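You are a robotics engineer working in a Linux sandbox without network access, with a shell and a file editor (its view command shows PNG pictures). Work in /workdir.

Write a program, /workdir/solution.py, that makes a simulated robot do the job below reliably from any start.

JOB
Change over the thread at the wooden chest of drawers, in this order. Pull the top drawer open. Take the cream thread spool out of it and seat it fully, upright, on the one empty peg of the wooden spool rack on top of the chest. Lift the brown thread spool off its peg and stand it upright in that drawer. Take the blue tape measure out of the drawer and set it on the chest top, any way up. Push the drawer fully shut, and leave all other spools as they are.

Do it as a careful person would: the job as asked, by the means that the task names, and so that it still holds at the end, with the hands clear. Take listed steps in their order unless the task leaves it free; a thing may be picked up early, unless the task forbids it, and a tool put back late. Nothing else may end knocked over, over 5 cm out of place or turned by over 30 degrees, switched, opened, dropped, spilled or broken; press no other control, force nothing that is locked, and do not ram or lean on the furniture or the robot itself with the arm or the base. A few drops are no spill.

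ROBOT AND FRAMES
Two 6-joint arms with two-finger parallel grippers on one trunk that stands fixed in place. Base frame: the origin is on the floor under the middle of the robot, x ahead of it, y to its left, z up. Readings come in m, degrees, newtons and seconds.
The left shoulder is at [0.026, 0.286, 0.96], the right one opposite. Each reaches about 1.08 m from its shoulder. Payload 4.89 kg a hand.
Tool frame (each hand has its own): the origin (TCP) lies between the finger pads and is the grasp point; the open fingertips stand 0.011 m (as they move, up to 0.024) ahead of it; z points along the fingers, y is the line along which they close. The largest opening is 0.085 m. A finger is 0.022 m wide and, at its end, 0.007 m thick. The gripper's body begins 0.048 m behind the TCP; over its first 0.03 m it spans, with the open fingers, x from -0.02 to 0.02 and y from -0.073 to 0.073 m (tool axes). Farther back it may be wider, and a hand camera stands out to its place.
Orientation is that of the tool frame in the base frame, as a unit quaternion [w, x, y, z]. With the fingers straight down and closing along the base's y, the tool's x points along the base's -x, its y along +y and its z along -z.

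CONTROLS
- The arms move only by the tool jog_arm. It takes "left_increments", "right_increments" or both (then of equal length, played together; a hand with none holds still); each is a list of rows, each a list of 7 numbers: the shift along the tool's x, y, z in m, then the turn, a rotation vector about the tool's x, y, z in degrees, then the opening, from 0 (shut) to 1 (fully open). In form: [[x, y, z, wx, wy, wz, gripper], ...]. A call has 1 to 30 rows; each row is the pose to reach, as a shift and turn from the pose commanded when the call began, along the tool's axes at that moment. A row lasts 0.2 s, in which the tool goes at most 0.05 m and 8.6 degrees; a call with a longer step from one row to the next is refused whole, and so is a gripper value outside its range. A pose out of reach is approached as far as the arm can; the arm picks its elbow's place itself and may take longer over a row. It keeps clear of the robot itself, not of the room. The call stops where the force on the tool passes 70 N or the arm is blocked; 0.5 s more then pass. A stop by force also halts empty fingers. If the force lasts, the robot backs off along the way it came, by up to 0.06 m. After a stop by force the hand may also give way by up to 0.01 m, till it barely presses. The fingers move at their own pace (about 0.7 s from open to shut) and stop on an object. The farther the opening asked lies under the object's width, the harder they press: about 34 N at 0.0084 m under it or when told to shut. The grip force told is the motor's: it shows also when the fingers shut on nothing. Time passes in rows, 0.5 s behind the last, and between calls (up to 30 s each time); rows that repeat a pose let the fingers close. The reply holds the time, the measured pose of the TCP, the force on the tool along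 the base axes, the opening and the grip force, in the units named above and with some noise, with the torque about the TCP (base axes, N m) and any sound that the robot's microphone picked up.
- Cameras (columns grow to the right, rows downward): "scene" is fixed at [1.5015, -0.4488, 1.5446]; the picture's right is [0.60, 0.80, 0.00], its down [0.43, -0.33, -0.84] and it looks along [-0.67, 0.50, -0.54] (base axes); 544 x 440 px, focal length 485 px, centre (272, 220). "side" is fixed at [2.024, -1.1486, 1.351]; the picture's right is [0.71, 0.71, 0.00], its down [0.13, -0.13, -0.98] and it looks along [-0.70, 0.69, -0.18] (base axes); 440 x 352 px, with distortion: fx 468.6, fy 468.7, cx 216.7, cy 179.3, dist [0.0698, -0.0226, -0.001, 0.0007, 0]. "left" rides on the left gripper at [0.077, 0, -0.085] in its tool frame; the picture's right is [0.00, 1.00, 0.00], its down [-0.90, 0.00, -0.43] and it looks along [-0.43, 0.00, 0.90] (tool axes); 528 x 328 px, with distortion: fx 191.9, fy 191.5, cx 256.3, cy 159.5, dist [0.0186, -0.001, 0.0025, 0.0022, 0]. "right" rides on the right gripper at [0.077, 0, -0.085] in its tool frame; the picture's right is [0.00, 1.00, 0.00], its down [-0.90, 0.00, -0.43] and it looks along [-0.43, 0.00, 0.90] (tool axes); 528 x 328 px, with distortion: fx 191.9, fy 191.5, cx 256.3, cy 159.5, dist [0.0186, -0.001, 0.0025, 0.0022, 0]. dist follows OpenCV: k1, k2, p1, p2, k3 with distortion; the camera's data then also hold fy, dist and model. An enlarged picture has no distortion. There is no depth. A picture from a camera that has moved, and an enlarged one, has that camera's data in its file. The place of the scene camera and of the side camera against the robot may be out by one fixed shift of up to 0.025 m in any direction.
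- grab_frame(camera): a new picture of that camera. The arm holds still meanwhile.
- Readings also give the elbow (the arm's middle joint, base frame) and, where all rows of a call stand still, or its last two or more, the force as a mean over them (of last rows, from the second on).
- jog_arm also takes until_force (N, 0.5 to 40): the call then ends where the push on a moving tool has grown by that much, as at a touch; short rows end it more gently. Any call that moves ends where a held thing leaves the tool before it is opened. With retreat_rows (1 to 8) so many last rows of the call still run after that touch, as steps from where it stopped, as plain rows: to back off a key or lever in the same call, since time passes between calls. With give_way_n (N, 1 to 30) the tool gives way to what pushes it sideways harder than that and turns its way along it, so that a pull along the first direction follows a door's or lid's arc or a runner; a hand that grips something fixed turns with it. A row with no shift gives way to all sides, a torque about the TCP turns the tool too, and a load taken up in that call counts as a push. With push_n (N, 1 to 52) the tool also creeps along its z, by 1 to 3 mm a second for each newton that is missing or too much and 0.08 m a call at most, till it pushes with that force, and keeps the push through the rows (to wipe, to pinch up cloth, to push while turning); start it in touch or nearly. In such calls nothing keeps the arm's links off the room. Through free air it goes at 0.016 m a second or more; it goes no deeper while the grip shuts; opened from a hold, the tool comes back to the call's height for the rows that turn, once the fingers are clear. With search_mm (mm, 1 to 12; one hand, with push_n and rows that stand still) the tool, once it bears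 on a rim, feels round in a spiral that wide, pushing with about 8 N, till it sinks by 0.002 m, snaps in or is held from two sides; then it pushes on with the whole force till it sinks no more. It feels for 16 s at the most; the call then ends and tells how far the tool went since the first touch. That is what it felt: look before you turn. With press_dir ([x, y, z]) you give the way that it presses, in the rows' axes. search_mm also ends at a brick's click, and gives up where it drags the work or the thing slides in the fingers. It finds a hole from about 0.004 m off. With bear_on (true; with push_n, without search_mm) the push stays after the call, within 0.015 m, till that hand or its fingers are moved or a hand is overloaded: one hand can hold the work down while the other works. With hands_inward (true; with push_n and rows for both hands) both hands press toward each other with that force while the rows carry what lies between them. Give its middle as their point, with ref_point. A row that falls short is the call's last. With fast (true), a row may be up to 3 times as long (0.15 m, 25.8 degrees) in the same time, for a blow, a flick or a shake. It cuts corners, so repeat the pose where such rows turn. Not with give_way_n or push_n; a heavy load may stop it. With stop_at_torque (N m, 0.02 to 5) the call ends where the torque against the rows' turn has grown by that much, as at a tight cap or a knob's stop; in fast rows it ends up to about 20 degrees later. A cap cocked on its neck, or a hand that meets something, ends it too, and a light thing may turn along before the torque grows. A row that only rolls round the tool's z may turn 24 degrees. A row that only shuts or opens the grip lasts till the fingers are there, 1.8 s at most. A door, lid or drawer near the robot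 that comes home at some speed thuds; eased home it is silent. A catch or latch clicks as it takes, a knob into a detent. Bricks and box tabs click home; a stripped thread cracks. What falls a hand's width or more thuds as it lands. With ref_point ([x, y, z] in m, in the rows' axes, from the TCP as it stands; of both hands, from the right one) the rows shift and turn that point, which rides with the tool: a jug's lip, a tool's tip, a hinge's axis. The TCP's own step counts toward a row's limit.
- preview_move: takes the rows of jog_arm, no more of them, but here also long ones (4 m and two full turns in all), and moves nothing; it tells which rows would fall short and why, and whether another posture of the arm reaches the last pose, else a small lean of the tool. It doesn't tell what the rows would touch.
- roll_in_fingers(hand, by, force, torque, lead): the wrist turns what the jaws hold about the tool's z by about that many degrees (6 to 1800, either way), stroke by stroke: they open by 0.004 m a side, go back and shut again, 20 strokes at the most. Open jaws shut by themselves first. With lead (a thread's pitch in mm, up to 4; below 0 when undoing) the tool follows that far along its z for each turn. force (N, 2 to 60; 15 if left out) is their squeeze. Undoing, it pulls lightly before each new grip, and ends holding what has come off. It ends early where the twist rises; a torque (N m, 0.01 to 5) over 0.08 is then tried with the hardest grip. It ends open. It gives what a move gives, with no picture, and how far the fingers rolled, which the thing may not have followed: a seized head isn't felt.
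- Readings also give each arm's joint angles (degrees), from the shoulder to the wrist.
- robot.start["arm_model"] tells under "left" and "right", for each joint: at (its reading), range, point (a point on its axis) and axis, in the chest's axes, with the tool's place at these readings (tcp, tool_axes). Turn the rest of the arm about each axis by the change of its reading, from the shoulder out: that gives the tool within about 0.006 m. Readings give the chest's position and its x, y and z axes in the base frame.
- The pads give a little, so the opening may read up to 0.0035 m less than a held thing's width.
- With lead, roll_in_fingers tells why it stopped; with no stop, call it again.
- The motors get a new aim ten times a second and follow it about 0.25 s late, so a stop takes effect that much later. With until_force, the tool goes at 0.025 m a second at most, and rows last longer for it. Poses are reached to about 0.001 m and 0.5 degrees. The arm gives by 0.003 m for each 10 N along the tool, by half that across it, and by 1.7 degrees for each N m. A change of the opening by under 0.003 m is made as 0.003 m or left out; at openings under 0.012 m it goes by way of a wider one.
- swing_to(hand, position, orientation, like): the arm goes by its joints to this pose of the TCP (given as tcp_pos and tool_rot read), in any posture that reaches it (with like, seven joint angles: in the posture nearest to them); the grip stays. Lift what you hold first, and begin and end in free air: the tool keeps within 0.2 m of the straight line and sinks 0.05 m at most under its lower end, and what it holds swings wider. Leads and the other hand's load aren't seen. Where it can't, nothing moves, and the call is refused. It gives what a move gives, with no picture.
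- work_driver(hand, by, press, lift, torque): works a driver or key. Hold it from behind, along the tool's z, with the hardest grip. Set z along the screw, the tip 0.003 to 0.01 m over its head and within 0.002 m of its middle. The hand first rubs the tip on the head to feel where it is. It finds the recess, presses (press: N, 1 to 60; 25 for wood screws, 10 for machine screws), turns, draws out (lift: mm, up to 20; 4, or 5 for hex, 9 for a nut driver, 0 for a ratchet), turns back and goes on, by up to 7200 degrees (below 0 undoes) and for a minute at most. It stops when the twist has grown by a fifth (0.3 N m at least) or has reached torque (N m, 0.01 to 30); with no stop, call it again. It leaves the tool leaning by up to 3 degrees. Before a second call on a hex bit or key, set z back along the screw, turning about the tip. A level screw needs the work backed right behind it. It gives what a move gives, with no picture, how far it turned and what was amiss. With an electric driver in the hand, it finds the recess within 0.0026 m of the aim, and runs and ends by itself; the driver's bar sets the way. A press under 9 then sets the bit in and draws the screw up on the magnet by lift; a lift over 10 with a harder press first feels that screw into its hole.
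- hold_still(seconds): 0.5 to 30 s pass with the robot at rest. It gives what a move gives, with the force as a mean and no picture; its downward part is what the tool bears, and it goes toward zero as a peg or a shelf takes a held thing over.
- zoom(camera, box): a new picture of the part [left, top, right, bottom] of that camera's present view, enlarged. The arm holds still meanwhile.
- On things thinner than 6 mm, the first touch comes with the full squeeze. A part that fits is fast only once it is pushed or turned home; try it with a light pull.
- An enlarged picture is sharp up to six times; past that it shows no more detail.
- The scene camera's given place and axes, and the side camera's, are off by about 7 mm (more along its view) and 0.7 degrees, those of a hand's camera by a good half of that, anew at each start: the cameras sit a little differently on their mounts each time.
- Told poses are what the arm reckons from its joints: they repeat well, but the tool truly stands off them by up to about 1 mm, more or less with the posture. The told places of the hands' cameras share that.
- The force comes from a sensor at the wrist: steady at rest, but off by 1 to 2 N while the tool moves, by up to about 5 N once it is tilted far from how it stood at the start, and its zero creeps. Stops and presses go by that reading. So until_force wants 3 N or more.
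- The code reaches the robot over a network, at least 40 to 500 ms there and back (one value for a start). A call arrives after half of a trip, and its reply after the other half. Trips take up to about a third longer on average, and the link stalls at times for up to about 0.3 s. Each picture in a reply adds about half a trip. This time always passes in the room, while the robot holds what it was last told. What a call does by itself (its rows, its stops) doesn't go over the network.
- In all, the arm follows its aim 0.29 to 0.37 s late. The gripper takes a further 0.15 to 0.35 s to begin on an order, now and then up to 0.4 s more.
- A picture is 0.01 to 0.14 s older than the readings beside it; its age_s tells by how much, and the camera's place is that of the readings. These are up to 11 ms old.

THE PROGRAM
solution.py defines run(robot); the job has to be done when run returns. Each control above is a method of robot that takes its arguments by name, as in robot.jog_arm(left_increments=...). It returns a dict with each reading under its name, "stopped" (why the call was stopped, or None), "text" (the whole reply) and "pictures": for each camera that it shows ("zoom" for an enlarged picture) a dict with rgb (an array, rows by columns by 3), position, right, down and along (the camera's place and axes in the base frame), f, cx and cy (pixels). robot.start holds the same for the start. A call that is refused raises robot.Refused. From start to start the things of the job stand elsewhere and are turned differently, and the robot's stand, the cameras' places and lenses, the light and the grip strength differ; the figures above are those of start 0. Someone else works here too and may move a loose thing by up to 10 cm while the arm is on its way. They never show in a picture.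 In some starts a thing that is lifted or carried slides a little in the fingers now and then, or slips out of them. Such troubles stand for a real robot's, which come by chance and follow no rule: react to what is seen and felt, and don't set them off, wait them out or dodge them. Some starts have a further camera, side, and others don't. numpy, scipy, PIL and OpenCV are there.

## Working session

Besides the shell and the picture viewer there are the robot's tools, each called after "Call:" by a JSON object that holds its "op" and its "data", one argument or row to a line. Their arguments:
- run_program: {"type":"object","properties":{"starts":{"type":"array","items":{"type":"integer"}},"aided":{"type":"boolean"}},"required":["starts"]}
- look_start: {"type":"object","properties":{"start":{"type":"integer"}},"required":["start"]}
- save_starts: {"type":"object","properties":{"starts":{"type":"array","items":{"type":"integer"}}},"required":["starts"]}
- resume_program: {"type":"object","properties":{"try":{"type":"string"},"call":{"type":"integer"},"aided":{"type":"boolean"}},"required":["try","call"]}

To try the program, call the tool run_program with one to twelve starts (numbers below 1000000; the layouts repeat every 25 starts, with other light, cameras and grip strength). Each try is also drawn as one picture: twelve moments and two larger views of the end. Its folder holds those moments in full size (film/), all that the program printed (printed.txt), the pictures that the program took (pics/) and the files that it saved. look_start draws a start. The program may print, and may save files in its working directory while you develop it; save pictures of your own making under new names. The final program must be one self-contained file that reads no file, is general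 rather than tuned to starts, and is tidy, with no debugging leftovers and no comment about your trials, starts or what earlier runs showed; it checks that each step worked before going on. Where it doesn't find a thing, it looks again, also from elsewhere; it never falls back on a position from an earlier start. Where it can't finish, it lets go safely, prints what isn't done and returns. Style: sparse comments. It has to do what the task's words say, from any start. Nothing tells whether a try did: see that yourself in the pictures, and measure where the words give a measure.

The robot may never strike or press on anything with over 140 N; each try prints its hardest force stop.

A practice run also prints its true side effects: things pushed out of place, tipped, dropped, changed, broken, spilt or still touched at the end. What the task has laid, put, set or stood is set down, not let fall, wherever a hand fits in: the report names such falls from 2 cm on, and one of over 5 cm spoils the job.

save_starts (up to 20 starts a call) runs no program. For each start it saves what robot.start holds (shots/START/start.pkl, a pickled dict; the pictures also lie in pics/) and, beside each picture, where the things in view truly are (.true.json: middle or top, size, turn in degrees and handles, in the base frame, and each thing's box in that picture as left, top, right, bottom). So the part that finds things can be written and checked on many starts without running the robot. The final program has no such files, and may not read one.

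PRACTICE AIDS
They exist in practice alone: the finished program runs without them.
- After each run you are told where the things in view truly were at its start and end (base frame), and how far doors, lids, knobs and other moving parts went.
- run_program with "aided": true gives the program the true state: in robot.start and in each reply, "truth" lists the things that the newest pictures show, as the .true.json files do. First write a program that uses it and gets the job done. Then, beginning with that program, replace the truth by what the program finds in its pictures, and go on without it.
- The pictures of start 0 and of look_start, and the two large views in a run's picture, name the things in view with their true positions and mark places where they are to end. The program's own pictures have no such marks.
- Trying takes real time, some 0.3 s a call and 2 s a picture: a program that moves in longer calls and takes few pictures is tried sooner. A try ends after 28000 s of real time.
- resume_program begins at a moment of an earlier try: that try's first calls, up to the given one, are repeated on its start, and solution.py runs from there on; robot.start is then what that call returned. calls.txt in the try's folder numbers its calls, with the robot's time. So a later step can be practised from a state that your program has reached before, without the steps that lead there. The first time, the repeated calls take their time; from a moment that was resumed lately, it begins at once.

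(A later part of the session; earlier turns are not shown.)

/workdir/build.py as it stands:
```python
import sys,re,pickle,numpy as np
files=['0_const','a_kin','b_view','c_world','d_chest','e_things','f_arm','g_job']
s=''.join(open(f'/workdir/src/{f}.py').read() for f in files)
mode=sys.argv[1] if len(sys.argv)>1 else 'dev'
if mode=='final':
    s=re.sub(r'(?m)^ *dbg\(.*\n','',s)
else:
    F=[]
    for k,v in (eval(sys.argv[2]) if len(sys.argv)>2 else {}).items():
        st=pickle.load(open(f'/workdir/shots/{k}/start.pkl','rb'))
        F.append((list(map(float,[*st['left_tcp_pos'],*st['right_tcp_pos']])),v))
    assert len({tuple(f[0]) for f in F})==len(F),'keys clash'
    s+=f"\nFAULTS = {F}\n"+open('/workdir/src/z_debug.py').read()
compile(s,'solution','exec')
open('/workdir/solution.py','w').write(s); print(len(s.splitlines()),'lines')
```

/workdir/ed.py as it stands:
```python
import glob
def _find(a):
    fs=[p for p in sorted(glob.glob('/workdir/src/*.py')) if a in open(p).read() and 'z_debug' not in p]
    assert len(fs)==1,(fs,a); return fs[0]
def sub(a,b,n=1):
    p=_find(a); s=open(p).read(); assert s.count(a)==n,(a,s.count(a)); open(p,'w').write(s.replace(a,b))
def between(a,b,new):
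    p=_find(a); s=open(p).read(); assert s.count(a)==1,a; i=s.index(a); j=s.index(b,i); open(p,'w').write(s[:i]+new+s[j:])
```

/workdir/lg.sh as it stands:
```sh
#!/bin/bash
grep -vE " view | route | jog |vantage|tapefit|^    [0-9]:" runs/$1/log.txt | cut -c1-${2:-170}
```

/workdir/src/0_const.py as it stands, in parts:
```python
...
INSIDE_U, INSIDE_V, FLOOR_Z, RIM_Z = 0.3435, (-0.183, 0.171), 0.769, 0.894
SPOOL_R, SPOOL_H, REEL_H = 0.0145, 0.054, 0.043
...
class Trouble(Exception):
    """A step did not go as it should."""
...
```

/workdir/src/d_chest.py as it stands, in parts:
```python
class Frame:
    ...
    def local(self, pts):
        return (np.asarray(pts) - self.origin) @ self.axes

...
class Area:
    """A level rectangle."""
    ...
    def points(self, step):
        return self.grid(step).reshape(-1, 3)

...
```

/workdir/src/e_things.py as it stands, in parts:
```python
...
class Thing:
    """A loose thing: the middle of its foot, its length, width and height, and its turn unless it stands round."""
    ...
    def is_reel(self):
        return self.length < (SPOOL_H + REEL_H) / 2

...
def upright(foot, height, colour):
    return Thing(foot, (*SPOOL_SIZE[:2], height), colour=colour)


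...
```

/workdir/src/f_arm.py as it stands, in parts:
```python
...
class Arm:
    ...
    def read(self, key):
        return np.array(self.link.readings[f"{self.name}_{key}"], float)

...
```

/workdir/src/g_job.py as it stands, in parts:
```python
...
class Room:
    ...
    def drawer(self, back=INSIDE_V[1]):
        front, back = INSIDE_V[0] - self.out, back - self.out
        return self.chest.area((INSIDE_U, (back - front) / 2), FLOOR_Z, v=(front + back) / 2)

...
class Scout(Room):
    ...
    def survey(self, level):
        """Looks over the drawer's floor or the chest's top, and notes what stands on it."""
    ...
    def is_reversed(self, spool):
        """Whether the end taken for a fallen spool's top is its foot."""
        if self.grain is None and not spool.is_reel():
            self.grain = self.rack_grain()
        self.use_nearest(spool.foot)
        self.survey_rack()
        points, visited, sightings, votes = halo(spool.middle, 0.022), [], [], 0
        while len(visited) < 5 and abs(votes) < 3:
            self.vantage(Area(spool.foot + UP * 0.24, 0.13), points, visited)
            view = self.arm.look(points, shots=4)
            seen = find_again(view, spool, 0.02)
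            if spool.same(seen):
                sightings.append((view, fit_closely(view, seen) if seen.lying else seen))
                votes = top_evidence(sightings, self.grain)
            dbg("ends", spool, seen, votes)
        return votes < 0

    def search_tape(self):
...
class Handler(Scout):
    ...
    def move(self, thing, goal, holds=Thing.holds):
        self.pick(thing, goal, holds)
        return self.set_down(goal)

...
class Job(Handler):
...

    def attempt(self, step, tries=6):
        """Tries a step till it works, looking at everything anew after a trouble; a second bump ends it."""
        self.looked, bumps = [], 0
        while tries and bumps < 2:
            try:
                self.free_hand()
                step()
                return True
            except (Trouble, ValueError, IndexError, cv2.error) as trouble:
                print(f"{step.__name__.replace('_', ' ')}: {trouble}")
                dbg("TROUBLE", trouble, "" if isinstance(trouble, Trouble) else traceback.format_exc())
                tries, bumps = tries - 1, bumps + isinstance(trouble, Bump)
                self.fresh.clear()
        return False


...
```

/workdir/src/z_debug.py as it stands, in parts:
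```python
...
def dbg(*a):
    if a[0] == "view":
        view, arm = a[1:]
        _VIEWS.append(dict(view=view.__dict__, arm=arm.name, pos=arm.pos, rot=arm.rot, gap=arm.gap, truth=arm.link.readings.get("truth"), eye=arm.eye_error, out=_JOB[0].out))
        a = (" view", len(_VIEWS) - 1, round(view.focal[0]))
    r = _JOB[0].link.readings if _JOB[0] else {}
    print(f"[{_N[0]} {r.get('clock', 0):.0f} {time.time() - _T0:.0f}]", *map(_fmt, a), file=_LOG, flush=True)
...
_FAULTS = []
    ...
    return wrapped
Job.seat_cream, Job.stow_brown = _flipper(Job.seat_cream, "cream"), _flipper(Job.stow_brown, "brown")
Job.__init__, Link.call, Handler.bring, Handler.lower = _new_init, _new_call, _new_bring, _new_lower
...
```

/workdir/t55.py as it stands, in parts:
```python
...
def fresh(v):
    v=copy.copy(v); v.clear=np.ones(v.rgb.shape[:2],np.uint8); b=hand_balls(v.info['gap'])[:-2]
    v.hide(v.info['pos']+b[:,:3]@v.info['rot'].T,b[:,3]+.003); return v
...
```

```bash
cd /workdir; ./lg.sh 037_start21 150 | sed -n '/INJECTED/,$p' | grep -vE "^    T|hidden|calibrated|rack F|survey|knob|lyingfit|gripped|again" | sed 's/,c\[[0-9. ]*\]//g' | cut -c1-135 | head -90
```

```text
[98 285 476] INJECTED flip T([0.5625 0.1295 0.95  ],h0.0540)
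[98 285 476] TROUBLE injected flip 
[182 421 725] ends T([0.5628 0.1299 0.95  ],h0.0540) None 0
[187 426 733] ends T([0.5628 0.1299 0.95  ],h0.0540) None 0
[192 434 744] ends T([0.5628 0.1299 0.95  ],h0.0540) None 0
[197 438 753] ends T([0.5628 0.1299 0.95  ],h0.0540) None 0
[202 444 763] ends T([0.5628 0.1299 0.95  ],h0.0540) None 0
[202 444 783] plan -7.8017 left 0 [0.    0.    0.019] [ 0.  0. -1.] False
[205 466 804] TROUBLE it is no longer where it was 
[245 562 972] ends T([0.5467 0.1556 0.95  ],h0.0540) T([0.5456 0.1545 0.95  ],h0.0540) -4.5225
[245 562 976] plan -11.3670 left 40 [0.     0.     0.0165] [-0.1323  0.7545 -0.6428] False
[253 586 999] bring [-0.22  -0.283  0.769] -4.7055 [-0.      0.6428 -0.766 ]
[258 602 1022] lowered [ 0.0001 -0.0003 -0.0015] [ 3.8 -0.4  2. ]
[261 606 1029] placed T([0.6818 0.0128 0.769 ],h0.0290,yaw0.1) T([0.6835 0.0134 0.769 ],h0.0290,yaw-0.3)
[267 614 1041] ends T([0.6835 0.0134 0.769 ],h0.0290,yaw-0.3) T([0.6829 0.0147 0.769 ],h0.0290,yaw356.5) 7.4512
[267 614 1063] plan -18.4614 right -10 [0.     0.     0.0165] [ 0.0878  0.1498 -0.9848] False
[276 656 1122] bring [-0.34  -0.165  0.95 ] -8.9016 [-0.1677 -0.0449 -0.9848]
[280 676 1152] lowered [ 0.0002 -0.0002  0.0003] [ 0.  -0.3  1.4]
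[283 680 1160] placed T([0.5617 0.1307 0.95  ],h0.0290,yaw-254.9) T([0.5688 0.13   0.95  ],h0.0290,yaw105.2)
[290 693 1180] ends T([0.5688 0.13   0.95  ],h0.0290,yaw105.2) T([0.5691 0.1308 0.95  ],h0.0290,yaw104.8) 8.6072
[290 693 1182] plan -11.8644 left 65 [-0.0063  0.      0.0205] [ 0.4079  0.1106 -0.9063] False
[297 712 1204] bring [-0.34  -0.135  0.95 ] -1.3007 [ 0.6409 -0.6409 -0.4226]
[300 724 1223] lowered [-0.0001  0.0003  0.0023] [2.1 0.2 0.3]
[303 728 1229] placed T([0.5616 0.1607 0.95  ],h0.0540) T([0.5625 0.1599 0.95  ],h0.0540)
[303 728 1246] plan -9.1577 left 0 [0.    0.    0.019] [ 0.  0. -1.] False
[309 758 1276] bring [-0.2736 -0.1891  0.962 ] -3.8623 [ 0.  0. -1.]
[310 760 1279] TROUBLE the left arm was stopped: stopped in row 5 (left hand): the held thing left the tool; the commanded pose is now 
[347 841 1414] ends T([0.57   0.1529 0.95  ],h0.0540) T([0.5693 0.1533 0.95  ],h0.0540) 8.6299
[347 841 1433] plan -8.4417 left 0 [0.    0.    0.019] [ 0.  0. -1.] False
[354 872 1473] bring [-0.2729 -0.1892  0.962 ] -3.6841 [ 0.  0. -1.]
[359 884 1495] lowered [-0.0004  0.0004  0.0003] [ 1.  -0.3  1.5]
[369 901 1520] seated [0.0002 0.0003 0.    ]
[369 901 1529] plan -6.6518 left 10 [-0.0035  0.      0.0317] [ 0.1421 -0.0997 -0.9848] False
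[376 924 1552] bring [-0.16   -0.3355  0.769 ] 0.9268 [-0.1677  0.0449 -0.9848]
[378 932 1566] TROUBLE the left arm was stopped: stopped in row 14 (left hand): the held thing left the tool; the commanded pose is now
[399 974 1640] ends T([0.788  0.0058 0.769 ],h0.0290,yaw104.5) T([0.7911 0.0064 0.769 ],h0.0290,yaw103.4) -8.5016
[399 974 1659] plan -12.9516 right -10 [0.     0.     0.0165] [-0.0434  0.1681 -0.9848] False
[408 1016 1716] bring [-0.1    -0.2955  0.769 ] -2.8018 [ 0.1504  0.0868 -0.9848]
[409 1022 1727] TROUBLE the right arm was stopped: stopped in row 7 (right hand): the held thing left the tool; the commanded pose is n
[433 1075 1818] ends T([0.8179 0.019  0.769 ],h0.0290,yaw131.9) T([0.8209 0.0179 0.769 ],h0.0290,yaw131.0) -6.5223
[433 1075 1834] plan -14.7518 right -20 [0.     0.     0.0165] [-0.1546  0.3051 -0.9397] False
[442 1116 1886] bring [-0.16   -0.2955  0.769 ] -3.3049 [ 0.171   0.2962 -0.9397]
[446 1130 1906] lowered [-0.0004  0.0004 -0.0002] [-0.1  1.5  2.4]
[449 1135 1914] placed T([0.7418 0.0003 0.769 ],h0.0290,yaw-479.9) T([0.741  0.0007 0.769 ],h0.0290,yaw253.8)
[455 1144 1928] ends T([0.741  0.0007 0.769 ],h0.0290,yaw253.8) T([0.7448 0.0009 0.769 ],h0.0290,yaw253.6) 5.7457
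[455 1144 1929] plan -11.2960 right 65 [-0.0063  0.      0.0205] [-0.4058  0.118  -0.9063] False
[465 1170 1961] bring [-0.298  -0.3155  0.769 ] 0.6160 [-0.8754  0.2346 -0.4226]
[470 1185 1984] lowered [0.0002 0.0006 0.0002] [ 2.2 -0.3  0.4]
[473 1189 1989] placed T([ 0.6038 -0.0198  0.769 ],h0.0540) T([ 0.6033 -0.0189  0.769 ],h0.0540)
[473 1189 1995] plan -2.2590 right -10 [0.0001 0.     0.0045] [-0.0635 -0.1616 -0.9848] False
[481 1214 2018] TROUBLE the right arm was stopped: stopped in row 11 (right hand): the held thing left the tool; the commanded pose is 
[495 1233 2047] plan -1.3503 right 20 [-0.0053  0.      0.0226] [ 0.2679 -0.2126 -0.9397] False
[504 1261 2072] bring [-0.34  -0.165  0.95 ] 5.9156 [-0.342   0.     -0.9397]
[508 1273 2086] lowered [-0.0001 -0.0006  0.0319] [ 0.9  0.3 -1.9]
[508 1273 2086] TROUBLE it did not come to rest where it should 
[520 1295 2124] TROUBLE the right arm was stopped: stopped in row 12 (right hand): the held thing left the tool; the commanded pose is 
[537 1315 2161] plan -1.1628 right 10 [-0.0003  0.      0.018 ] [-0.1366 -0.1072 -0.9848] False
[545 1340 2191] bring [-0.34  -0.165  0.95 ] 5.9606 [-0.1736  0.     -0.9848]
[548 1350 2205] lowered [ 0.0004 -0.0002 -0.0004] [ 0.2  0.5 -1.2]
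[551 1354 2210] placed T([0.5617 0.1307 0.95  ],h0.0320,yaw-179.9) T([0.5617 0.1308 0.95  ],h0.0320,yaw179.4)
[560 1390 2262] slid -0.0044
```

```bash
cd /workdir; cat > e22.py <<'EOF'
from ed import *
sub('''        return votes < 0
''','''        if not sightings:
            raise Trouble("it is no longer where it was")
        return votes < 0
''')
sub('def attempt(self, step, tries=6):','def attempt(self, step, tries=8):')
EOF
python3 e22.py; python3 - <<'EOF'
p='/workdir/src/z_debug.py'; s=open(p).read()
a='''Job.seat_cream, Job.stow_brown = '''
s=s.replace(a,'''_tidy = Job.tidy_drawer
def tidy_drawer(self):
    if _FAULTS and _FAULTS[0][0] == "reel":
        _, u, du, dv = _FAULTS.pop(0)
        self.fresh.clear(); self.survey(self.drawer())
        reel = min((t for t in self.loose[FLOOR_Z] if t.yaw is None and t.is_reel()), key=lambda t: abs(self.chest.local(t.foot)[0] - u))
        reel = upright(reel.foot, REEL_H, reel.colour)
        spot = lambda *_: (Area(reel.foot + self.chest.axes @ [du, dv, 0], 0.01).points(0.01), np.zeros((9, 24)))
        self.fallen = True
        laid = self.move(reel, spot, Thing.laying_holds)
        dbg("INJECTED reel", laid); raise Trouble("injected reel")
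    return _tidy(self)
Job.tidy_drawer = tidy_drawer
'''+a)
open(p,'w').write(s)
EOF
python3 build.py dev "{2:[('reel',-0.1,0.0,0.03)],3:[('reel',0.0,0.03,0.02)],0:[('reel',-0.2,0.0,0.03)],7:[('reel',-0.2,0.02,0.03)]}"
```

```text
1946 lines
```

Call:
{"op": "run_program", "data": {
  "starts": [2,3,0,7]
}}

```text
start 2: the program ran to its end; ended at 365 s after 133 calls; force stops 0; side effects: none; picture: runs/038_start2/film.png
truly, at the start (base frame, m): top notions chest drawer middle [0.797, 0.051, 0.81], slid to 0.0 (shut 0.0, open 0.343); free peg top [0.904, 0.33, 0.962], turned -135.0 degrees; thread spool middle [1.019, 0.151, 0.989], turned -135.0 degrees; notions chest top top [0.845, 0.004, 0.95], turned -135.0 degrees; measuring jug middle [0.704, -0.138, 1.022], turned -135.0 degrees
truly, at the end (base frame, m): top notions chest drawer middle [0.797, 0.051, 0.81], slid to 0.0 (shut 0.0, open 0.343); thread spool middle [0.905, 0.331, 0.989], turned 6.0 degrees; free peg top [0.904, 0.33, 0.962], turned -135.0 degrees; thread spool middle [0.737, -0.141, 0.796], turned 105.0 degrees; tape measure middle [0.834, 0.226, 0.983], turned 30.0 degrees; notions chest top top [0.845, 0.004, 0.95], turned -135.0 degrees; measuring jug middle [0.704, -0.138, 1.022], turned -135.0 degrees
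truly, parts that move: top notions chest drawer slides from 0 (shut) to 343 (open) mm: 0 at the start, 0 to 343 on the way, 0 at the end; second notions chest drawer slides from 0 (shut) to 343 (open) mm: 0 at the start, 0 to 0 on the way, 0 at the end
tidy drawer: the left arm was stopped: stopped in row 1 (left hand): the held thing left the tool; the commanded pose is now the measured one
Done.

start 3: the program ran to its end; ended at 570 s after 238 calls; force stops 0; side effects: none; picture: runs/038_start3/film.png
truly, at the start (base frame, m): top notions chest drawer middle [0.797, 0.051, 0.81], slid to 0.0 (shut 0.0, open 0.343); free peg top [0.904, 0.33, 0.962], turned -135.0 degrees; thread spool middle [1.019, 0.151, 0.989], turned -135.0 degrees; notions chest top top [0.845, 0.004, 0.95], turned -135.0 degrees; measuring jug middle [0.704, -0.138, 1.022], turned -135.0 degrees
truly, at the end (base frame, m): top notions chest drawer middle [0.797, 0.051, 0.81], slid to -0.0 (shut 0.0, open 0.343); thread spool middle [0.902, 0.33, 0.989], turned -52.0 degrees; free peg top [0.904, 0.33, 0.962], turned -135.0 degrees; thread spool middle [0.807, -0.072, 0.796], turned 114.0 degrees; tape measure middle [0.833, 0.227, 0.983], turned -165.0 degrees; notions chest top top [0.845, 0.004, 0.95], turned -135.0 degrees; measuring jug middle [0.704, -0.138, 1.022], turned -135.0 degrees
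truly, parts that move: top notions chest drawer slides from 0 (shut) to 343 (open) mm: 0 at the start, 0 to 343 on the way, -0 at the end; second notions chest drawer slides from 0 (shut) to 343 (open) mm: 0 at the start, 0 to 0 on the way, 0 at the end
seat cream: the left arm was stopped: stopped in row 10 (left hand): the held thing left the tool; the commanded pose is now the measured one
seat cream: the fingers missed it
tidy drawer: the fingers missed it
Done.

start 0: the program ran to its end; ended at 698 s after 314 calls; force stops 0; side effects: none; picture: runs/038_start0/film.png
truly, at the start (base frame, m): top notions chest drawer middle [0.95, 0.228, 0.81], slid to 0.0 (shut 0.0, open 0.343); free peg top [0.677, 0.106, 0.962], turned 0.0 degrees; thread spool middle [0.723, 0.314, 0.989], turned 0.0 degrees; notions chest top top [0.95, 0.295, 0.95], turned 0.0 degrees; thread spool middle [0.677, 0.21, 0.989], turned 0.0 degrees; thread spool middle [0.677, 0.158, 0.989], turned 0.0 degrees; thread spool middle [0.677, 0.262, 0.989], turned 0.0 degrees; thread spool middle [0.677, 0.314, 0.989], turned 0.0 degrees; thread spool middle [0.723, 0.21, 0.989], turned 0.0 degrees; thread spool middle [0.723, 0.158, 0.989], turned 0.0 degrees; thread spool middle [0.723, 0.262, 0.989], turned 0.0 degrees; thread spool middle [0.723, 0.106, 0.989], turned 0.0 degrees; spool rack middle [0.7, 0.21, 0.975], turned 0.0 degrees
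truly, at the end (base frame, m): top notions chest drawer middle [0.95, 0.228, 0.81], slid to 0.0 (shut 0.0, open 0.343); thread spool middle [0.676, 0.107, 0.989], turned 153.0 degrees; free peg top [0.677, 0.106, 0.962], turned 0.0 degrees; thread spool middle [0.651, 0.243, 0.796], turned 179.0 degrees; tape measure middle [0.8, 0.13, 0.983], turned 15.0 degrees; notions chest top top [0.95, 0.295, 0.95], turned 0.0 degrees; thread spool middle [0.677, 0.21, 0.989], turned 0.0 degrees; thread spool middle [0.677, 0.158, 0.989], turned 0.0 degrees; thread spool middle [0.677, 0.262, 0.989], turned 0.0 degrees; thread spool middle [0.677, 0.314, 0.989], turned 0.0 degrees; thread spool middle [0.723, 0.21, 0.989], turned 0.0 degrees; thread spool middle [0.723, 0.158, 0.989], turned 0.0 degrees; thread spool middle [0.723, 0.262, 0.989], turned 0.0 degrees; thread spool middle [0.723, 0.106, 0.989], turned 0.0 degrees; spool rack middle [0.7, 0.21, 0.975], turned 0.0 degrees
truly, parts that move: top notions chest drawer slides from 0 (shut) to 343 (open) mm: 0 at the start, 0 to 343 on the way, 0 at the end; second notions chest drawer slides from 0 (shut) to 343 (open) mm: 0 at the start, 0 to 0 on the way, 0 at the end
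seat cream: the right arm was stopped: stopped in row 7 (right hand): the held thing left the tool; the commanded pose is now the measured one
seat cream: it is out of the hands' reach
tidy drawer: it is out of the hands' reach
Done.

start 7: the program ran to its end; ended at 1076 s after 520 calls; force stops 0; side effects: silk reel tipped; silk reel was pushed out of place; picture: runs/038_start7/film.png
truly, at the start (base frame, m): top notions chest drawer middle [0.797, 0.051, 0.81], slid to 0.0 (shut 0.0, open 0.343); free peg top [0.904, 0.33, 0.962], turned -135.0 degrees; thread spool middle [1.019, 0.151, 0.989], turned -135.0 degrees; notions chest top top [0.845, 0.004, 0.95], turned -135.0 degrees; measuring jug middle [0.704, -0.138, 1.022], turned -135.0 degrees
truly, at the end (base frame, m): top notions chest drawer middle [0.797, 0.051, 0.81], slid to -0.0 (shut 0.0, open 0.343); thread spool middle [0.908, 0.331, 0.989], turned -11.0 degrees; free peg top [0.907, 0.33, 0.962], turned -135.0 degrees; thread spool middle [0.807, -0.072, 0.796], turned 105.0 degrees; tape measure middle [0.833, 0.226, 0.983], turned 15.0 degrees; notions chest top top [0.845, 0.004, 0.95], turned -135.0 degrees; measuring jug middle [0.704, -0.138, 1.022], turned -135.0 degrees
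truly, parts that move: top notions chest drawer slides from 0 (shut) to 343 (open) mm: 0 at the start, 0 to 343 on the way, -0 at the end; second notions chest drawer slides from 0 (shut) to 343 (open) mm: 0 at the start, 0 to 0 on the way, 0 at the end
tidy drawer: it does not stand where it was set down
tidy drawer: the left arm was stopped: stopped in row 17 (left hand): the held thing left the tool; the commanded pose is now the measured one
tidy drawer: the fingers missed it
tidy drawer: it is out of the hands' reach
tidy drawer: the left arm was stopped: stopped in row 8 (left hand): the held thing left the tool; the commanded pose is now the measured one
tidy drawer: the fingers missed it
tidy drawer: the fingers missed it
tidy drawer: the fingers missed it
Not done: put right what a fall may have upset in the drawer
```

```bash
cd /workdir; f(){ grep -vE "^    T|hidden|calibrated|rack F|survey|knob|lyingfit" | sed 's/,c\[[0-9. ]*\]//g' | cut -c1-140; }; echo == 7;  ./lg.sh 038_start7 170 | sed -n '/seated/,$p' | f | tail -n +14 | head -75; echo == 3; ./lg.sh 038_start3 170 | grep -B8 -m1 "missed" | f;  echo == 0; ./lg.sh 038_start0 170 | grep -B8 -A12 -m1 "out of the" | f
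```

```text
== 7
[107 260 487] plan -21.7024 left 45 [0.     0.     0.0165] [-0.5787 -0.4063 -0.7071] False
[110 270 500] again T([0.7045 0.4274 0.769 ],h0.0430) T([0.7046 0.4277 0.769 ],h0.0430)
[114 277 511] gripped 0.0264 [-4.5 -0.6  0.9] [-0.0002 -0.0007 -0.0001]
[115 280 515] bring [-0.1807 -0.3541  0.769 ] -9.5833 [ 0.5     0.5    -0.7071]
[119 291 533] lowered [ 0.0001  0.0003 -0.0005] [2.7 0.7 2.2]
[122 296 541] placed T([0.7216 0.3821 0.769 ],h0.0290,yaw-180.1) None
[122 296 541] TROUBLE it does not stand where it was set down 
[138 322 590] strayed T([0.7043 0.4272 0.769 ],h0.0440)
[143 333 614] ends T([0.7247 0.382  0.769 ],h0.0290,yaw0.3) T([0.7238 0.3818 0.769 ],h0.0290,yaw0.0) 2.9964
[149 344 634] ends T([0.7247 0.382  0.769 ],h0.0290,yaw0.3) T([0.7247 0.3827 0.769 ],h0.0290,yaw-0.1) 0.8057
[154 348 644] ends T([0.7247 0.382  0.769 ],h0.0290,yaw0.3) T([0.7235 0.3822 0.769 ],h0.0290,yaw-1.1) 0.8057
[160 359 664] ends T([0.7247 0.382  0.769 ],h0.0290,yaw0.3) T([0.7258 0.3826 0.769 ],h0.0290,yaw-0.7) 0.8057
[165 364 676] ends T([0.7247 0.382  0.769 ],h0.0290,yaw0.3) T([0.7258 0.3822 0.769 ],h0.0290,yaw-0.2) 0.8057
[165 364 678] plan -10.9968 left 55 [-0.0012  0.      0.0184] [ 0.4032  0.4079 -0.8192] False
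[169 376 694] again T([0.7247 0.382  0.769 ],h0.0290,yaw0.3) T([0.7242 0.3831 0.769 ],h0.0290,yaw4.3)
[173 384 706] gripped 0.0269 [2.7 0.8 1.4] [-0.0006  0.0003 -0.0002]
[174 387 712] bring [ 0.298  -0.3755  0.769 ] 0.4526 [ 0.7912 -0.212  -0.5736]
[178 399 733] lowered [ 0.0002 -0.      0.001 ] [1.2 2.3 1.9]
[181 403 741] placed T([0.3675 0.0592 0.769 ],h0.0430) T([0.367  0.0588 0.769 ],h0.0430)
[181 403 753] plan -3.9358 left 25 [-0.0061  0.      0.0251] [ 0.4226  0.0005 -0.9063] False
[183 417 768] again T([0.367  0.0588 0.769 ],h0.0430) T([0.3672 0.0589 0.769 ],h0.0430)
[187 424 777] gripped 0.0275 [1.9 1.3 1.4] [-0.0003  0.0002  0.0003]
[188 427 783] bring [-0.1861 -0.4124  0.769 ] 1.8484 [ 0.2988  0.2988 -0.9063]
[189 432 790] TROUBLE the left arm was stopped: stopped in row 17 (left hand): the held thing left the tool; the commanded pose is now the m
[208 477 853] strayed T([0.7043 0.4272 0.769 ],h0.0440)
[214 493 876] ends T([0.6899 0.5123 0.769 ],h0.0290,yaw178.7) T([0.6906 0.5124 0.769 ],h0.0290,yaw179.7) -3.1212
[214 493 893] plan -14.4301 left -10 [0.     0.     0.0165] [ 0.0836 -0.1522 -0.9848] False
[218 520 934] again T([0.6899 0.5123 0.769 ],h0.0290,yaw358.7) T([0.6897 0.5124 0.769 ],h0.0290,yaw361.7)
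[222 529 947] gripped 0.0476 [-0.4  0.5  1.5] [-0.     -0.0005  0.0002]
[223 532 963] bring [-0.2    -0.4155  0.769 ] -6.0479 [-0.1504 -0.0868 -0.9848]
[227 549 1003] lowered [ 0.0001 -0.0001  0.0027] [-1.1 -0.8  1.1]
[230 553 1015] placed T([0.6919 0.4392 0.769 ],h0.0290,yaw-465.1) T([0.6881 0.4264 0.769 ],h0.0290,yaw254.6)
[236 559 1032] ends T([0.6881 0.4264 0.769 ],h0.0290,yaw254.6) T([0.6876 0.4238 0.769 ],h0.0290,yaw255.5) 0.0
[242 570 1054] ends T([0.6881 0.4264 0.769 ],h0.0290,yaw254.6) T([0.6885 0.424  0.769 ],h0.0290,yaw261.4) -0.0660
[247 575 1070] ends T([0.6881 0.4264 0.769 ],h0.0290,yaw254.6) T([0.6881 0.4261 0.769 ],h0.0290,yaw254.9) -0.0660
[252 579 1082] ends T([0.6881 0.4264 0.769 ],h0.0290,yaw254.6) T([0.6874 0.4248 0.769 ],h0.0290,yaw254.6) 1.4364
[257 583 1095] ends T([0.6881 0.4264 0.769 ],h0.0290,yaw254.6) T([0.6877 0.4248 0.769 ],h0.0290,yaw254.3) 4.6382
[257 583 1096] plan -11.3117 left 60 [-0.0013  0.      0.0183] [ 0.2478 -0.4343 -0.866 ] False
[261 597 1123] again T([0.6881 0.4264 0.769 ],h0.0290,yaw254.6) T([0.689  0.4245 0.769 ],h0.0290,yaw249.8)
[265 605 1141] gripped 0.0172 [-1.2  0.7  1.1] [-0.0001 -0.0001 -0.0002]
[265 605 1141] TROUBLE the fingers missed it 
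[283 632 1212] strayed T([0.7043 0.4272 0.769 ],h0.0440)
[288 640 1235] ends T([0.6912 0.4249 0.769 ],h0.0290,yaw72.0) T([0.6909 0.4241 0.769 ],h0.0290,yaw72.5) -0.2867
[294 649 1258] ends T([0.6912 0.4249 0.769 ],h0.0290,yaw72.0) T([0.6926 0.4248 0.769 ],h0.0290,yaw73.3) 0.1685
[299 655 1273] ends T([0.6912 0.4249 0.769 ],h0.0290,yaw72.0) T([0.6925 0.4246 0.769 ],h0.0290,yaw65.7) 0.1685
[304 660 1288] ends T([0.6912 0.4249 0.769 ],h0.0290,yaw72.0) T([0.6913 0.4241 0.769 ],h0.0290,yaw71.6) 0.1685
[309 667 1303] ends T([0.6912 0.4249 0.769 ],h0.0290,yaw72.0) T([0.6916 0.4234 0.769 ],h0.0290,yaw72.8) 0.1685
[309 667 1318] plan -12.5834 left 0 [0.     0.     0.0165] [ 0.  0. -1.] False
[312 687 1339] again T([0.6912 0.4249 0.769 ],h0.0290,yaw72.0) T([0.6914 0.424  0.769 ],h0.0290,yaw72.1)
[316 695 1352] gripped 0.0432 [-0.3  0.5  1.3] [-0.0003  0.0002  0.    ]
[317 698 1363] bring [-0.04   -0.3155  0.769 ] -5.9099 [ 0.  0. -1.]
[321 714 1388] lowered [ 0.0003 -0.      0.    ] [ 0.  -0.3  1.9]
[324 719 1395] placed T([0.6492 0.2554 0.769 ],h0.0290,yaw14.9) T([0.6505 0.2556 0.769 ],h0.0290,yaw14.4)
[330 725 1407] ends T([0.6505 0.2556 0.769 ],h0.0290,yaw14.4) T([0.6507 0.2559 0.769 ],h0.0290,yaw14.6) 0.1417
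[335 730 1416] ends T([0.6505 0.2556 0.769 ],h0.0290,yaw14.4) T([0.6513 0.2564 0.769 ],h0.0290,yaw9.1) -3.7102
[335 730 1417] TROUBLE it is out of the hands' reach 
[355 771 1482] strayed T([0.7043 0.4272 0.769 ],h0.0440)
[360 779 1497] ends T([0.651  0.2563 0.769 ],h0.0290,yaw194.3) T([0.6509 0.2553 0.769 ],h0.0290,yaw194.6) 0.1557
[365 784 1505] ends T([0.651  0.2563 0.769 ],h0.0290,yaw194.3) T([0.6515 0.2561 0.769 ],h0.0290,yaw193.6) 2.0423
[370 789 1514] ends T([0.651  0.2563 0.769 ],h0.0290,yaw194.3) T([0.6518 0.2568 0.769 ],h0.0290,yaw190.2) 7.0878
[370 789 1526] plan -12.4072 left 0 [0.     0.     0.0165] [ 0.  0. -1.] False
[373 806 1544] again T([0.651  0.2563 0.769 ],h0.0290,yaw194.3) T([0.652  0.2563 0.769 ],h0.0290,yaw194.7)
[377 814 1556] gripped 0.0432 [0.5 0.  1.2] [0.0003 0.0002 0.0006]
[378 817 1565] bring [-0.2    -0.4155  0.769 ] -5.5407 [ 0.  0. -1.]
[379 824 1575] TROUBLE the left arm was stopped: stopped in row 8 (left hand): the held thing left the tool; the commanded pose is now the m
[396 850 1620] strayed T([0.7043 0.4272 0.769 ],h0.0440)
[401 859 1635] ends T([0.6905 0.4158 0.769 ],h0.0290,yaw-0.2) T([0.692  0.4162 0.769 ],h0.0290,yaw0.2) 0.0
[407 868 1649] ends T([0.6905 0.4158 0.769 ],h0.0290,yaw-0.2) T([0.6906 0.4154 0.769 ],h0.0290,yaw-0.1) 0.8865
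[412 875 1660] ends T([0.6905 0.4158 0.769 ],h0.0290,yaw-0.2) T([0.6907 0.416  0.769 ],h0.0290,yaw359.6) -3.3282
[412 875 1662] plan -10.6110 left 60 [-0.0013  0.      0.0183] [-0.3546 -0.3525 -0.866 ] False
[415 883 1672] again T([0.6905 0.4158 0.769 ],h0.0290,yaw179.8) T([0.6911 0.4153 0.769 ],h0.0290,yaw180.2)
[419 890 1683] gripped 0.0163 [-2.3  0.1  1.1] [-0.0004  0.0002 -0.0003]
[419 890 1683] TROUBLE the fingers missed it 
[438 927 1740] strayed T([0.7043 0.4272 0.769 ],h0.0440)
[443 935 1756] ends T([0.6905 0.4127 0.769 ],h0.0290,yaw179.8) T([0.6899 0.4123 0.769 ],h0.0290,yaw179.8) 0.3975
== 3
[95 203 356] ends T([0.6917 0.3695 0.769 ],h0.0540) T([0.6913 0.369  0.769 ],h0.0540) 0.0000
[100 209 367] ends T([0.6917 0.3695 0.769 ],h0.0540) T([0.6903 0.3699 0.769 ],h0.0540) 5.3805
[100 209 374] plan -9.0660 left -5 [0.0012 0.     0.0189] [-0.0872  0.0002 -0.9962] False
[103 224 390] again T([0.6917 0.3695 0.769 ],h0.0540) T([0.6914 0.3692 0.769 ],h0.0540)
[107 232 401] gripped 0.0163 [0.3 0.2 0.5] [-0.0004 -0.     -0.0002]
[107 232 401] TROUBLE the fingers missed it 
== 0
[139 286 507] again T([0.8822 0.0455 0.769 ],h0.0290,yaw36.1) T([0.8818 0.0462 0.769 ],h0.0290,yaw34.7)
[143 294 519] gripped 0.0588 [-0.5 -0.5  0.5] [ 0.0008  0.0001 -0.0001]
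[144 297 529] bring [-0.22   -0.2955  0.769 ] -10.1960 [-0.3304  0.0885 -0.9397]
[148 312 554] lowered [0.0004 0.     0.0003] [ 0.5 -0.9  1.4]
[151 317 564] placed T([ 0.7294 -0.0006  0.769 ],h0.0290,yaw-195.1) T([ 0.7315 -0.0007  0.769 ],h0.0290,yaw149.0)
[158 328 584] ends T([ 0.7315 -0.0007  0.769 ],h0.0290,yaw149.0) T([ 0.729  -0.0007  0.769 ],h0.0290,yaw148.6) 12.1815
[158 328 584] TROUBLE it is out of the hands' reach 
```

```bash
cd /workdir && ls && cat build.py && wc -l src/*.py
```

```text
build.py
ck_lying.py
e1.py
e10.py
e11.py
e12.py
e13.py
e14.py
e15.py
e16.py
e17.py
e18.py
e19.py
e2.py
e20.py
e21.py
e22.py
e3.py
e4.py
e5.py
e6.py
e7.py
e8.py
e9.py
ed.py
lg.sh
lib.py
lying.pkl
mk_lying.py
mont.py
old
pics
runs
shots
solution.py
src
start0
summ.py
t1.py
t10.py
t11.py
t12.py
t13.py
t14.py
t15.py
t16.py
t17.py
t18.py
t19.py
t2.py
t20.py
t21.py
t22.py
t23.py
t24.py
t25.py
t26.py
t27.py
t28.py
t29.py
t3.py
t30.py
t31.py
t32.py
t33.py
t34.py
t35.py
t36.py
t37.py
t38.py
t39.py
t4.py
t40.py
t41.py
t42.py
t43.py
t44.py
t45.py
t46.py
t47.py
t48.py
t49.py
t5.py
t50.py
t51.py
t52.py
t53.py
t54.py
t55.py
t56.py
t57.py
t58.py
t59.py
t6.py
t60.py
t61.py
t62.py
t63.py
t64.py
t65.py
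t66.py
t67.py
t68.py
t69.py
t7.py
t70.py
t71.py
t72.py
t73.py
t74.py
t75.py
t76.py
t77.py
t78.py
t79.py
t8.py
t80.py
t81.py
t82.py
t9.py
v
x1.py
x2.py
import sys,re,pickle,numpy as np
files=['0_const','a_kin','b_view','c_world','d_chest','e_things','f_arm','g_job']
s=''.join(open(f'/workdir/src/{f}.py').read() for f in files)
mode=sys.argv[1] if len(sys.argv)>1 else 'dev'
if mode=='final':
    s=re.sub(r'(?m)^ *dbg\(.*\n','',s)
else:
    F=[]
    for k,v in (eval(sys.argv[2]) if len(sys.argv)>2 else {}).items():
        st=pickle.load(open(f'/workdir/shots/{k}/start.pkl','rb'))
        F.append((list(map(float,[*st['left_tcp_pos'],*st['right_tcp_pos']])),v))
    assert len({tuple(f[0]) for f in F})==len(F),'keys clash'
    s+=f"\nFAULTS = {F}\n"+open('/workdir/src/z_debug.py').read()
compile(s,'solution','exec')
open('/workdir/solution.py','w').write(s); print(len(s.splitlines()),'lines')
   50 src/0_const.py
  102 src/a_kin.py
   66 src/b_view.py
   71 src/c_world.py
  224 src/d_chest.py
  403 src/e_things.py
  193 src/f_arm.py
  744 src/g_job.py
   91 src/z_debug.py
 1944 total
```

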